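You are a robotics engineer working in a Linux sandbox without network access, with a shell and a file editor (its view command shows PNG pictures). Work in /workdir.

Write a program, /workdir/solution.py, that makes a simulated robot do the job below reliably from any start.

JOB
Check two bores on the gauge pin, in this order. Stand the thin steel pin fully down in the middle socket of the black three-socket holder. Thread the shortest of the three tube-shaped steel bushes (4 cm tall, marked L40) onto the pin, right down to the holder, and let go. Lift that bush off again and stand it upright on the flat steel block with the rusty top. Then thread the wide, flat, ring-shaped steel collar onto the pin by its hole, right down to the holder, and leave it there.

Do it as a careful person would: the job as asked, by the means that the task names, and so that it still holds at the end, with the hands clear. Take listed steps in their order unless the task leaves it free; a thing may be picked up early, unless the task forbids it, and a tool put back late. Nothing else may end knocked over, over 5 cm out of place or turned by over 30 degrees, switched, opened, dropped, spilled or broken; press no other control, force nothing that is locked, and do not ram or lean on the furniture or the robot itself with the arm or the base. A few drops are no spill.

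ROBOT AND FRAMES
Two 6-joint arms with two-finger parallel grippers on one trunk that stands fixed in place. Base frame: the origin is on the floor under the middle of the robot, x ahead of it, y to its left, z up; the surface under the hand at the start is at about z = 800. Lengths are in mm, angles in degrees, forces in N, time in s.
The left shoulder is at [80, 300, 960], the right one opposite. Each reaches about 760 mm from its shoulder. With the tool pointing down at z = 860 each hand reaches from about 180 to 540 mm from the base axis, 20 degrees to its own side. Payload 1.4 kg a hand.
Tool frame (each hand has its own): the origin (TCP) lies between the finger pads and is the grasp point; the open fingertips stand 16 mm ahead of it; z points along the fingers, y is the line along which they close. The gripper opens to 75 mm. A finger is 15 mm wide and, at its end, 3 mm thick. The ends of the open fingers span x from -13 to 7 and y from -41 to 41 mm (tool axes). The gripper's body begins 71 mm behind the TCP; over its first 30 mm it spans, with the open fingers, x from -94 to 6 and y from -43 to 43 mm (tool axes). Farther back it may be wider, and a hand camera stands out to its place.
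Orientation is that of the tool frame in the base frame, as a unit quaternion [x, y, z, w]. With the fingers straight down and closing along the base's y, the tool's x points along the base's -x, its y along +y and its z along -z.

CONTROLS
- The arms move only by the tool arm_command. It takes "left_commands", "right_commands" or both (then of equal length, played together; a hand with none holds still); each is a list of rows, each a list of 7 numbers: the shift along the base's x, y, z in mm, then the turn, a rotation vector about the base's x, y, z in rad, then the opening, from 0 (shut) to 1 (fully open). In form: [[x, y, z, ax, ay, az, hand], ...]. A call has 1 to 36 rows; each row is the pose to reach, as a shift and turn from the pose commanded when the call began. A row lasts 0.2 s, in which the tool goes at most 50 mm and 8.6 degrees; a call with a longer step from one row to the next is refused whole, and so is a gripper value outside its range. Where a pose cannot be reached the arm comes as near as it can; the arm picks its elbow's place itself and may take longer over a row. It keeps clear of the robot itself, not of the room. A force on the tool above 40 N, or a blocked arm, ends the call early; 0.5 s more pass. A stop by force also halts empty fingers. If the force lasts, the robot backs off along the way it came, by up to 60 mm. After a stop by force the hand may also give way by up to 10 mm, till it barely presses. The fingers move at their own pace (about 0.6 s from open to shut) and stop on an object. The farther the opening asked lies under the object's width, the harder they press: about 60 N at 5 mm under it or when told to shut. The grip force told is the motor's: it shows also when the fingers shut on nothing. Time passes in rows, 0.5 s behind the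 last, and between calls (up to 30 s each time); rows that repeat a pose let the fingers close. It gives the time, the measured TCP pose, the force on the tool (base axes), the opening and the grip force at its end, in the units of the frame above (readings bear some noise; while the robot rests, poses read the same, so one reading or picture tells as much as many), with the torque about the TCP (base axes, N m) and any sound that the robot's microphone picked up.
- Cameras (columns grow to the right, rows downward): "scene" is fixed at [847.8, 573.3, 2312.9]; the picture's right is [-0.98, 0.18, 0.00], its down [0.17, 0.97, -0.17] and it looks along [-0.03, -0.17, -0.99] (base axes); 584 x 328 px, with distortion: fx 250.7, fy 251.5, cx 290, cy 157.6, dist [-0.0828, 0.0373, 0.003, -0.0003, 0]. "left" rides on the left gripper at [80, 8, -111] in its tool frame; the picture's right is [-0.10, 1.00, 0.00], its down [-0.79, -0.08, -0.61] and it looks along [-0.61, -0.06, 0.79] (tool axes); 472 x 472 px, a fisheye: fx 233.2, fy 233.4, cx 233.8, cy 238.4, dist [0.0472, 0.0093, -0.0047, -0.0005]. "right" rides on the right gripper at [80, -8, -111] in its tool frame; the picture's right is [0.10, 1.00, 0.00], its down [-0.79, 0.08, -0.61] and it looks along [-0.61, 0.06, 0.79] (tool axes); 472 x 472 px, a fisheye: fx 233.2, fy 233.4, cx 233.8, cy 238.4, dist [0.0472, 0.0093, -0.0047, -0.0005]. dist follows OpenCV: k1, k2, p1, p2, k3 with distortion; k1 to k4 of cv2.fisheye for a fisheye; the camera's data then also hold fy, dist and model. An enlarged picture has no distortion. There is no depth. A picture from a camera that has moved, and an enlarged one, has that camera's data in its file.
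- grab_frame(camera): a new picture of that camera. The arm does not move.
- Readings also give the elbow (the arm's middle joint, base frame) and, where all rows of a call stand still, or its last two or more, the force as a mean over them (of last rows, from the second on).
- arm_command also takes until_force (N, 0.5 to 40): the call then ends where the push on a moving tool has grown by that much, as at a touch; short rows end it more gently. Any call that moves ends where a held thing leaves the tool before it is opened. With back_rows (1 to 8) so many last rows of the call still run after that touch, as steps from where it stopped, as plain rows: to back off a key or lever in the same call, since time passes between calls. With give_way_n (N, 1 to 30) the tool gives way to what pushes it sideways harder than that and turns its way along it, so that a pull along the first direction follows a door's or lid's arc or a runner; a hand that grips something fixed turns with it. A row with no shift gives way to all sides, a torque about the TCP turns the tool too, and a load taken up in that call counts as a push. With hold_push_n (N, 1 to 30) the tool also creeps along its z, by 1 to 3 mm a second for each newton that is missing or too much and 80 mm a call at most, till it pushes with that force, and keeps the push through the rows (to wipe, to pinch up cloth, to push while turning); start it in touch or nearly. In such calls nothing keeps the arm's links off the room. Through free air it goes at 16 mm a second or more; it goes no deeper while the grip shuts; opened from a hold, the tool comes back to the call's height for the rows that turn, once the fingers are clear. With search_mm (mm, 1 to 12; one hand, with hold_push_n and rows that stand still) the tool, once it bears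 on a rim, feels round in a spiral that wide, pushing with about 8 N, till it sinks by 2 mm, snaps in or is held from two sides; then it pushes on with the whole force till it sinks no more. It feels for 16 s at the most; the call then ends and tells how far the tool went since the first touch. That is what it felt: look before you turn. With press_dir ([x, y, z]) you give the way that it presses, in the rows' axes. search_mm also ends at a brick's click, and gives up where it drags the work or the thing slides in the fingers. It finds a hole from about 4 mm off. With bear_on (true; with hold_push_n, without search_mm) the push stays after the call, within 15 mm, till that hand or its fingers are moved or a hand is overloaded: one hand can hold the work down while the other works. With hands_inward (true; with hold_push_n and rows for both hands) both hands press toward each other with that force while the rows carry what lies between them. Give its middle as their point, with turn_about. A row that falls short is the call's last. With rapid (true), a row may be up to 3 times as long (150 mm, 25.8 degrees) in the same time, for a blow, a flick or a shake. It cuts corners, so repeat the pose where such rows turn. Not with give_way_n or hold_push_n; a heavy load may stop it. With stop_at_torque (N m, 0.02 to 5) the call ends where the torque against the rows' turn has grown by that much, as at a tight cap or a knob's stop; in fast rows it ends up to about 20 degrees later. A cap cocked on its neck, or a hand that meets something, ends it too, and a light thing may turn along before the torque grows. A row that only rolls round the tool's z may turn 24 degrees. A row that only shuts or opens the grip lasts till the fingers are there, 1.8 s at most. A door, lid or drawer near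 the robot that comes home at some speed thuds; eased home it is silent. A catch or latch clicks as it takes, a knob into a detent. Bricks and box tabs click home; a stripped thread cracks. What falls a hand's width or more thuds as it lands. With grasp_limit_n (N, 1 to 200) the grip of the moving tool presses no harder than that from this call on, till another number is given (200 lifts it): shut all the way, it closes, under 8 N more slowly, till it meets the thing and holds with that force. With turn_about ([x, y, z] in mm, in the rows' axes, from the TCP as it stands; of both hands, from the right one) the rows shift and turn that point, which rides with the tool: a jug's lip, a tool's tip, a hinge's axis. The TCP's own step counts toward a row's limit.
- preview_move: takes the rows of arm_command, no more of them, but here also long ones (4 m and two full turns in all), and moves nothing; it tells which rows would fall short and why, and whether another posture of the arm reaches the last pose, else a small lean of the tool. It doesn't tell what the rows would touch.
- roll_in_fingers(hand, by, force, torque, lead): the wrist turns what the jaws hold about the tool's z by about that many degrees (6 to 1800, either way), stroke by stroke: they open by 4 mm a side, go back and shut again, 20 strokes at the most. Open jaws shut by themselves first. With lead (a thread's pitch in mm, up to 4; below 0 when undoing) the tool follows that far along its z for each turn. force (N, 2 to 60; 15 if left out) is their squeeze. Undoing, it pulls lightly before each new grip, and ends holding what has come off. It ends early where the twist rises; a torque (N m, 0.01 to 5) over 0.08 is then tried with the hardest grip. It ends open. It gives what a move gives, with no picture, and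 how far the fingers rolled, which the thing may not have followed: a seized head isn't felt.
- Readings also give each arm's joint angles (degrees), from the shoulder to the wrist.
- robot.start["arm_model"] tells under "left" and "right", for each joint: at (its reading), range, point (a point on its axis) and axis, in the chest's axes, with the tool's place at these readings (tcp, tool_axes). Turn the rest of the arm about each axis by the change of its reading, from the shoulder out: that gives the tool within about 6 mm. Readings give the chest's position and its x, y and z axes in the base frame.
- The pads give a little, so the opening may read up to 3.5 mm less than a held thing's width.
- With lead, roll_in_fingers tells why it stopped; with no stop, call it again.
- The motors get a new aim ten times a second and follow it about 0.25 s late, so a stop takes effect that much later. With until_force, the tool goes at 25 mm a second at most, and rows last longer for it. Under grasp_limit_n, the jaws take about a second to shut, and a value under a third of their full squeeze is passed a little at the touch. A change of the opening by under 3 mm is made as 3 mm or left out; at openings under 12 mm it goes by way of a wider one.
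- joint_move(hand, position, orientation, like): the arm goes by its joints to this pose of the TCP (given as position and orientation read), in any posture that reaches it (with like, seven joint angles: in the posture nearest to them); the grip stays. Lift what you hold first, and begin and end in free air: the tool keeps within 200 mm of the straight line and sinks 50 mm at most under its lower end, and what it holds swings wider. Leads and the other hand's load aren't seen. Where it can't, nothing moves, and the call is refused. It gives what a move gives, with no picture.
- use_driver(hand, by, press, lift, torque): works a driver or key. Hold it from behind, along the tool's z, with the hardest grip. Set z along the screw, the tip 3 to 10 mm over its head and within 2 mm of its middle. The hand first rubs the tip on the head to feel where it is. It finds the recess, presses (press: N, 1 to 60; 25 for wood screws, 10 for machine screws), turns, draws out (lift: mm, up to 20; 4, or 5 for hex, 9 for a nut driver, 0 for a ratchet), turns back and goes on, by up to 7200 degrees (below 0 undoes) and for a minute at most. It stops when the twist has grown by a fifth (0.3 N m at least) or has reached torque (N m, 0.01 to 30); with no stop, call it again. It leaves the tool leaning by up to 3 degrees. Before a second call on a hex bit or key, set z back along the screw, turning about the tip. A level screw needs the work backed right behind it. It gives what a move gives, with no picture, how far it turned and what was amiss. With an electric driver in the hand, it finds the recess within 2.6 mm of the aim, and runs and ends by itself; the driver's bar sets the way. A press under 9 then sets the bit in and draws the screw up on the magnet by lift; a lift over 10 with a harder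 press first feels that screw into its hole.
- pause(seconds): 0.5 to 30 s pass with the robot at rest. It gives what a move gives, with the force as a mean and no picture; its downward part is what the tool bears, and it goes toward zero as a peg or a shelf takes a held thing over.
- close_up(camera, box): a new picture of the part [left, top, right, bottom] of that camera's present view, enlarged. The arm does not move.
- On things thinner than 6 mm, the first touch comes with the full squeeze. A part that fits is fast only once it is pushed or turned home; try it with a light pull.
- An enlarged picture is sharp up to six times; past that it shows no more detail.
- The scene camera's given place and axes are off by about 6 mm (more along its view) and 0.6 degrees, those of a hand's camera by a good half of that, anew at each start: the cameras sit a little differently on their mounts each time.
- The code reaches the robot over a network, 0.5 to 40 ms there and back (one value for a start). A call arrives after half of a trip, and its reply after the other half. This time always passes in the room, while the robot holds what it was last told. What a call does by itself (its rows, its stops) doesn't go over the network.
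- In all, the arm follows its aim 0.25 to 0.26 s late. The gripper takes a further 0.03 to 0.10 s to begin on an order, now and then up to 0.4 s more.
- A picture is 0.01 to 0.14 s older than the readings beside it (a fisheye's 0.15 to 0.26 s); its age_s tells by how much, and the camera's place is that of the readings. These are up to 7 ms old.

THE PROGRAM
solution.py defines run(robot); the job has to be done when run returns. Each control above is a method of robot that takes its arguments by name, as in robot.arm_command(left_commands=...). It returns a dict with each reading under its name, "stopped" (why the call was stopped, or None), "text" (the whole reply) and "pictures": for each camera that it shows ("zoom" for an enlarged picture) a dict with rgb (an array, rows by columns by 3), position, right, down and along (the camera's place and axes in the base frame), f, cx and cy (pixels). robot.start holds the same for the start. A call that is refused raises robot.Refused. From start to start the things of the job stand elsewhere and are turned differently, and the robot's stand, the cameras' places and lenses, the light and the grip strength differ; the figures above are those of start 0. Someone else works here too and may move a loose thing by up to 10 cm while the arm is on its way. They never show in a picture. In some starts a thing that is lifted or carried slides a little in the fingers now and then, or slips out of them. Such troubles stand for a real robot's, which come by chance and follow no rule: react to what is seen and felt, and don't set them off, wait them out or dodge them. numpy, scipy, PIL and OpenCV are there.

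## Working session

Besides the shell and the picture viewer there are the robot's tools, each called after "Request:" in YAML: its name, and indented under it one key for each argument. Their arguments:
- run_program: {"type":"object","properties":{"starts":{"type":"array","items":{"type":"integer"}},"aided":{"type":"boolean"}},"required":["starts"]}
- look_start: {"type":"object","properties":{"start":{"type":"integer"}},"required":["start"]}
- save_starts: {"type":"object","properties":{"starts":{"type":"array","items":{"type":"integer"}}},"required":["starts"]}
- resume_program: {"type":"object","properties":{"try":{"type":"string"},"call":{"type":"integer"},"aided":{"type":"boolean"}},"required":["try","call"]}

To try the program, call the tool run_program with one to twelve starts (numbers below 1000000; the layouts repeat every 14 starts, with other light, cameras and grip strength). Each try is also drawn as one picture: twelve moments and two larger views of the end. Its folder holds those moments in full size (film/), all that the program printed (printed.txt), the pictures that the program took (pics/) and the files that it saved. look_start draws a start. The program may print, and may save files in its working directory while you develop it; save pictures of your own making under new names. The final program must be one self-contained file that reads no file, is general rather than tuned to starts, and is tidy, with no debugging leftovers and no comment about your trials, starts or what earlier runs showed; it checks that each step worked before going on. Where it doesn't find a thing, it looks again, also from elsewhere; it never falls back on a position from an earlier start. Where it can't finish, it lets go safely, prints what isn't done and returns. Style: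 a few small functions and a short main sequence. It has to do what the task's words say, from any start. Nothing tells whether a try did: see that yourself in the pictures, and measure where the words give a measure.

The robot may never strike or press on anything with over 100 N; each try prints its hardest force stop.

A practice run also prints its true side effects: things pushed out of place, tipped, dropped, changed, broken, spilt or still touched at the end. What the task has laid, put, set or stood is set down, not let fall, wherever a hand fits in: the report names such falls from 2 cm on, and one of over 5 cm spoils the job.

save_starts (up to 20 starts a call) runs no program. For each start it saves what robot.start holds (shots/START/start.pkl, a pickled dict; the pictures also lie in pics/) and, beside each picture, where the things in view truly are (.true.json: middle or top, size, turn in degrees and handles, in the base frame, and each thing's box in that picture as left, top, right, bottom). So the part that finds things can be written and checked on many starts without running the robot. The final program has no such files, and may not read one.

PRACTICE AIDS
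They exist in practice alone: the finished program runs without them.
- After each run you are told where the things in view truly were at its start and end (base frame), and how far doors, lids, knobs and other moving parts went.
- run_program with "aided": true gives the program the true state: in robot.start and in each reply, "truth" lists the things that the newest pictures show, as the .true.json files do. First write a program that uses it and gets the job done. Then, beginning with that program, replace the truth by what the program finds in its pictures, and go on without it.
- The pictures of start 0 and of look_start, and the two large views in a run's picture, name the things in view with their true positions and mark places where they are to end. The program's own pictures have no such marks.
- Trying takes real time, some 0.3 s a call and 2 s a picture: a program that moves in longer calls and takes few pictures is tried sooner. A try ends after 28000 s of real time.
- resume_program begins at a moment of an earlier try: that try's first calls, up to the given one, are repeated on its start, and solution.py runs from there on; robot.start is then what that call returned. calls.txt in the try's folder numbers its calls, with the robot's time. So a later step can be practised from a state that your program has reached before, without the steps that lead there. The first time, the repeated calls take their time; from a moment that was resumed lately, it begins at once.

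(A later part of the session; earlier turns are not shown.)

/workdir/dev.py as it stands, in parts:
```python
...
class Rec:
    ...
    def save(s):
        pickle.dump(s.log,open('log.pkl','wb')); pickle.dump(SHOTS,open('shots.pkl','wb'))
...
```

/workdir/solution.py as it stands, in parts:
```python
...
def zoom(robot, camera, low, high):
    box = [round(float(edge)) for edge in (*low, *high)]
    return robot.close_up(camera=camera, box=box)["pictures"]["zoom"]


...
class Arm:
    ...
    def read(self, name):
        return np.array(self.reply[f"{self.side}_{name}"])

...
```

```bash
cd /workdir; cmp solution.py tmp/final_060.py && echo same; python - <<'E'
import ast,re,glob,os
from PIL import Image, ImageDraw
src=open('solution.py').read(); t=ast.parse(src)
names=[n.name for n in ast.walk(t) if isinstance(n,(ast.FunctionDef,ast.ClassDef))]
print('unused',[n for n in names if len(re.findall(r'\b'+n+r'\b',src))<2])
print([l for l in src.split('\n') if 'import' in l or 'print(' in l])
rows=[]
fs=sorted(glob.glob('runs/060_start501/pics/*zoom.png'))
sc=[Image.open(f).size[0]!=Image.open(f).size[1] for f in fs]
st=[i for i in range(1,len(fs)) if sc[i] and not sc[i-1]]
pick=[fs[i-1] for i in st[1:]]
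for d in sorted(glob.glob('runs/061_start*')):
    fs=sorted(glob.glob(d+'/pics/*zoom.png'))
    sc=[Image.open(f).size[0]!=Image.open(f).size[1] for f in fs]
    st=[i for i in range(1,len(fs)) if sc[i] and not sc[i-1]]
    pick+=[fs[st[-2]-1],fs[st[-1]-1],fs[-1]]
W=Image.new('RGB',(5*200,400))
for i,f in enumerate(pick[:10]):
    im=Image.open(f).convert('RGB').resize((200,200)); ImageDraw.Draw(im).text((4,4),f[14:17]+' '+os.path.basename(f)[:3],fill='yellow'); W.paste(im,(200*(i%5),200*(i//5)))
W.save('tmp/a.png')
E
```

```text
same
unused []
['from itertools import cycle, product', 'import cv2', 'import numpy as np', 'from scipy.spatial.transform import Rotation', '            print(f"Trouble: {trouble}")', '    print("Not done: " + "; ".join(step[0] for step in steps) if steps else "Done.")']
```

View /workdir/tmp/a.png

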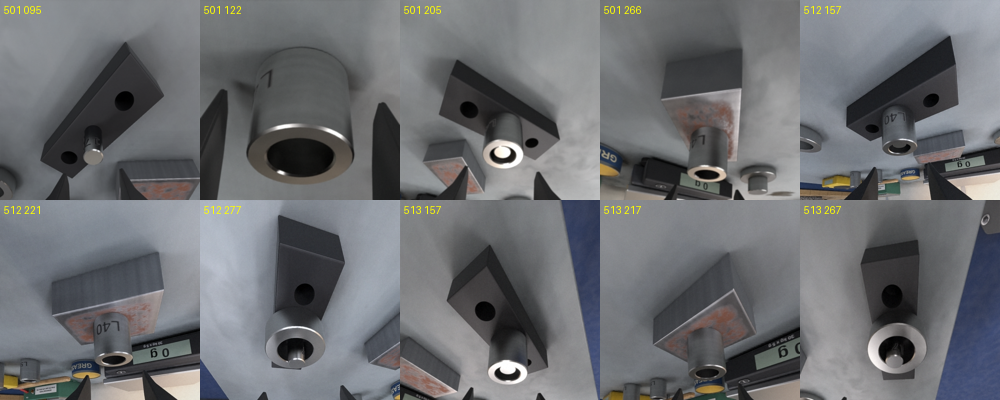

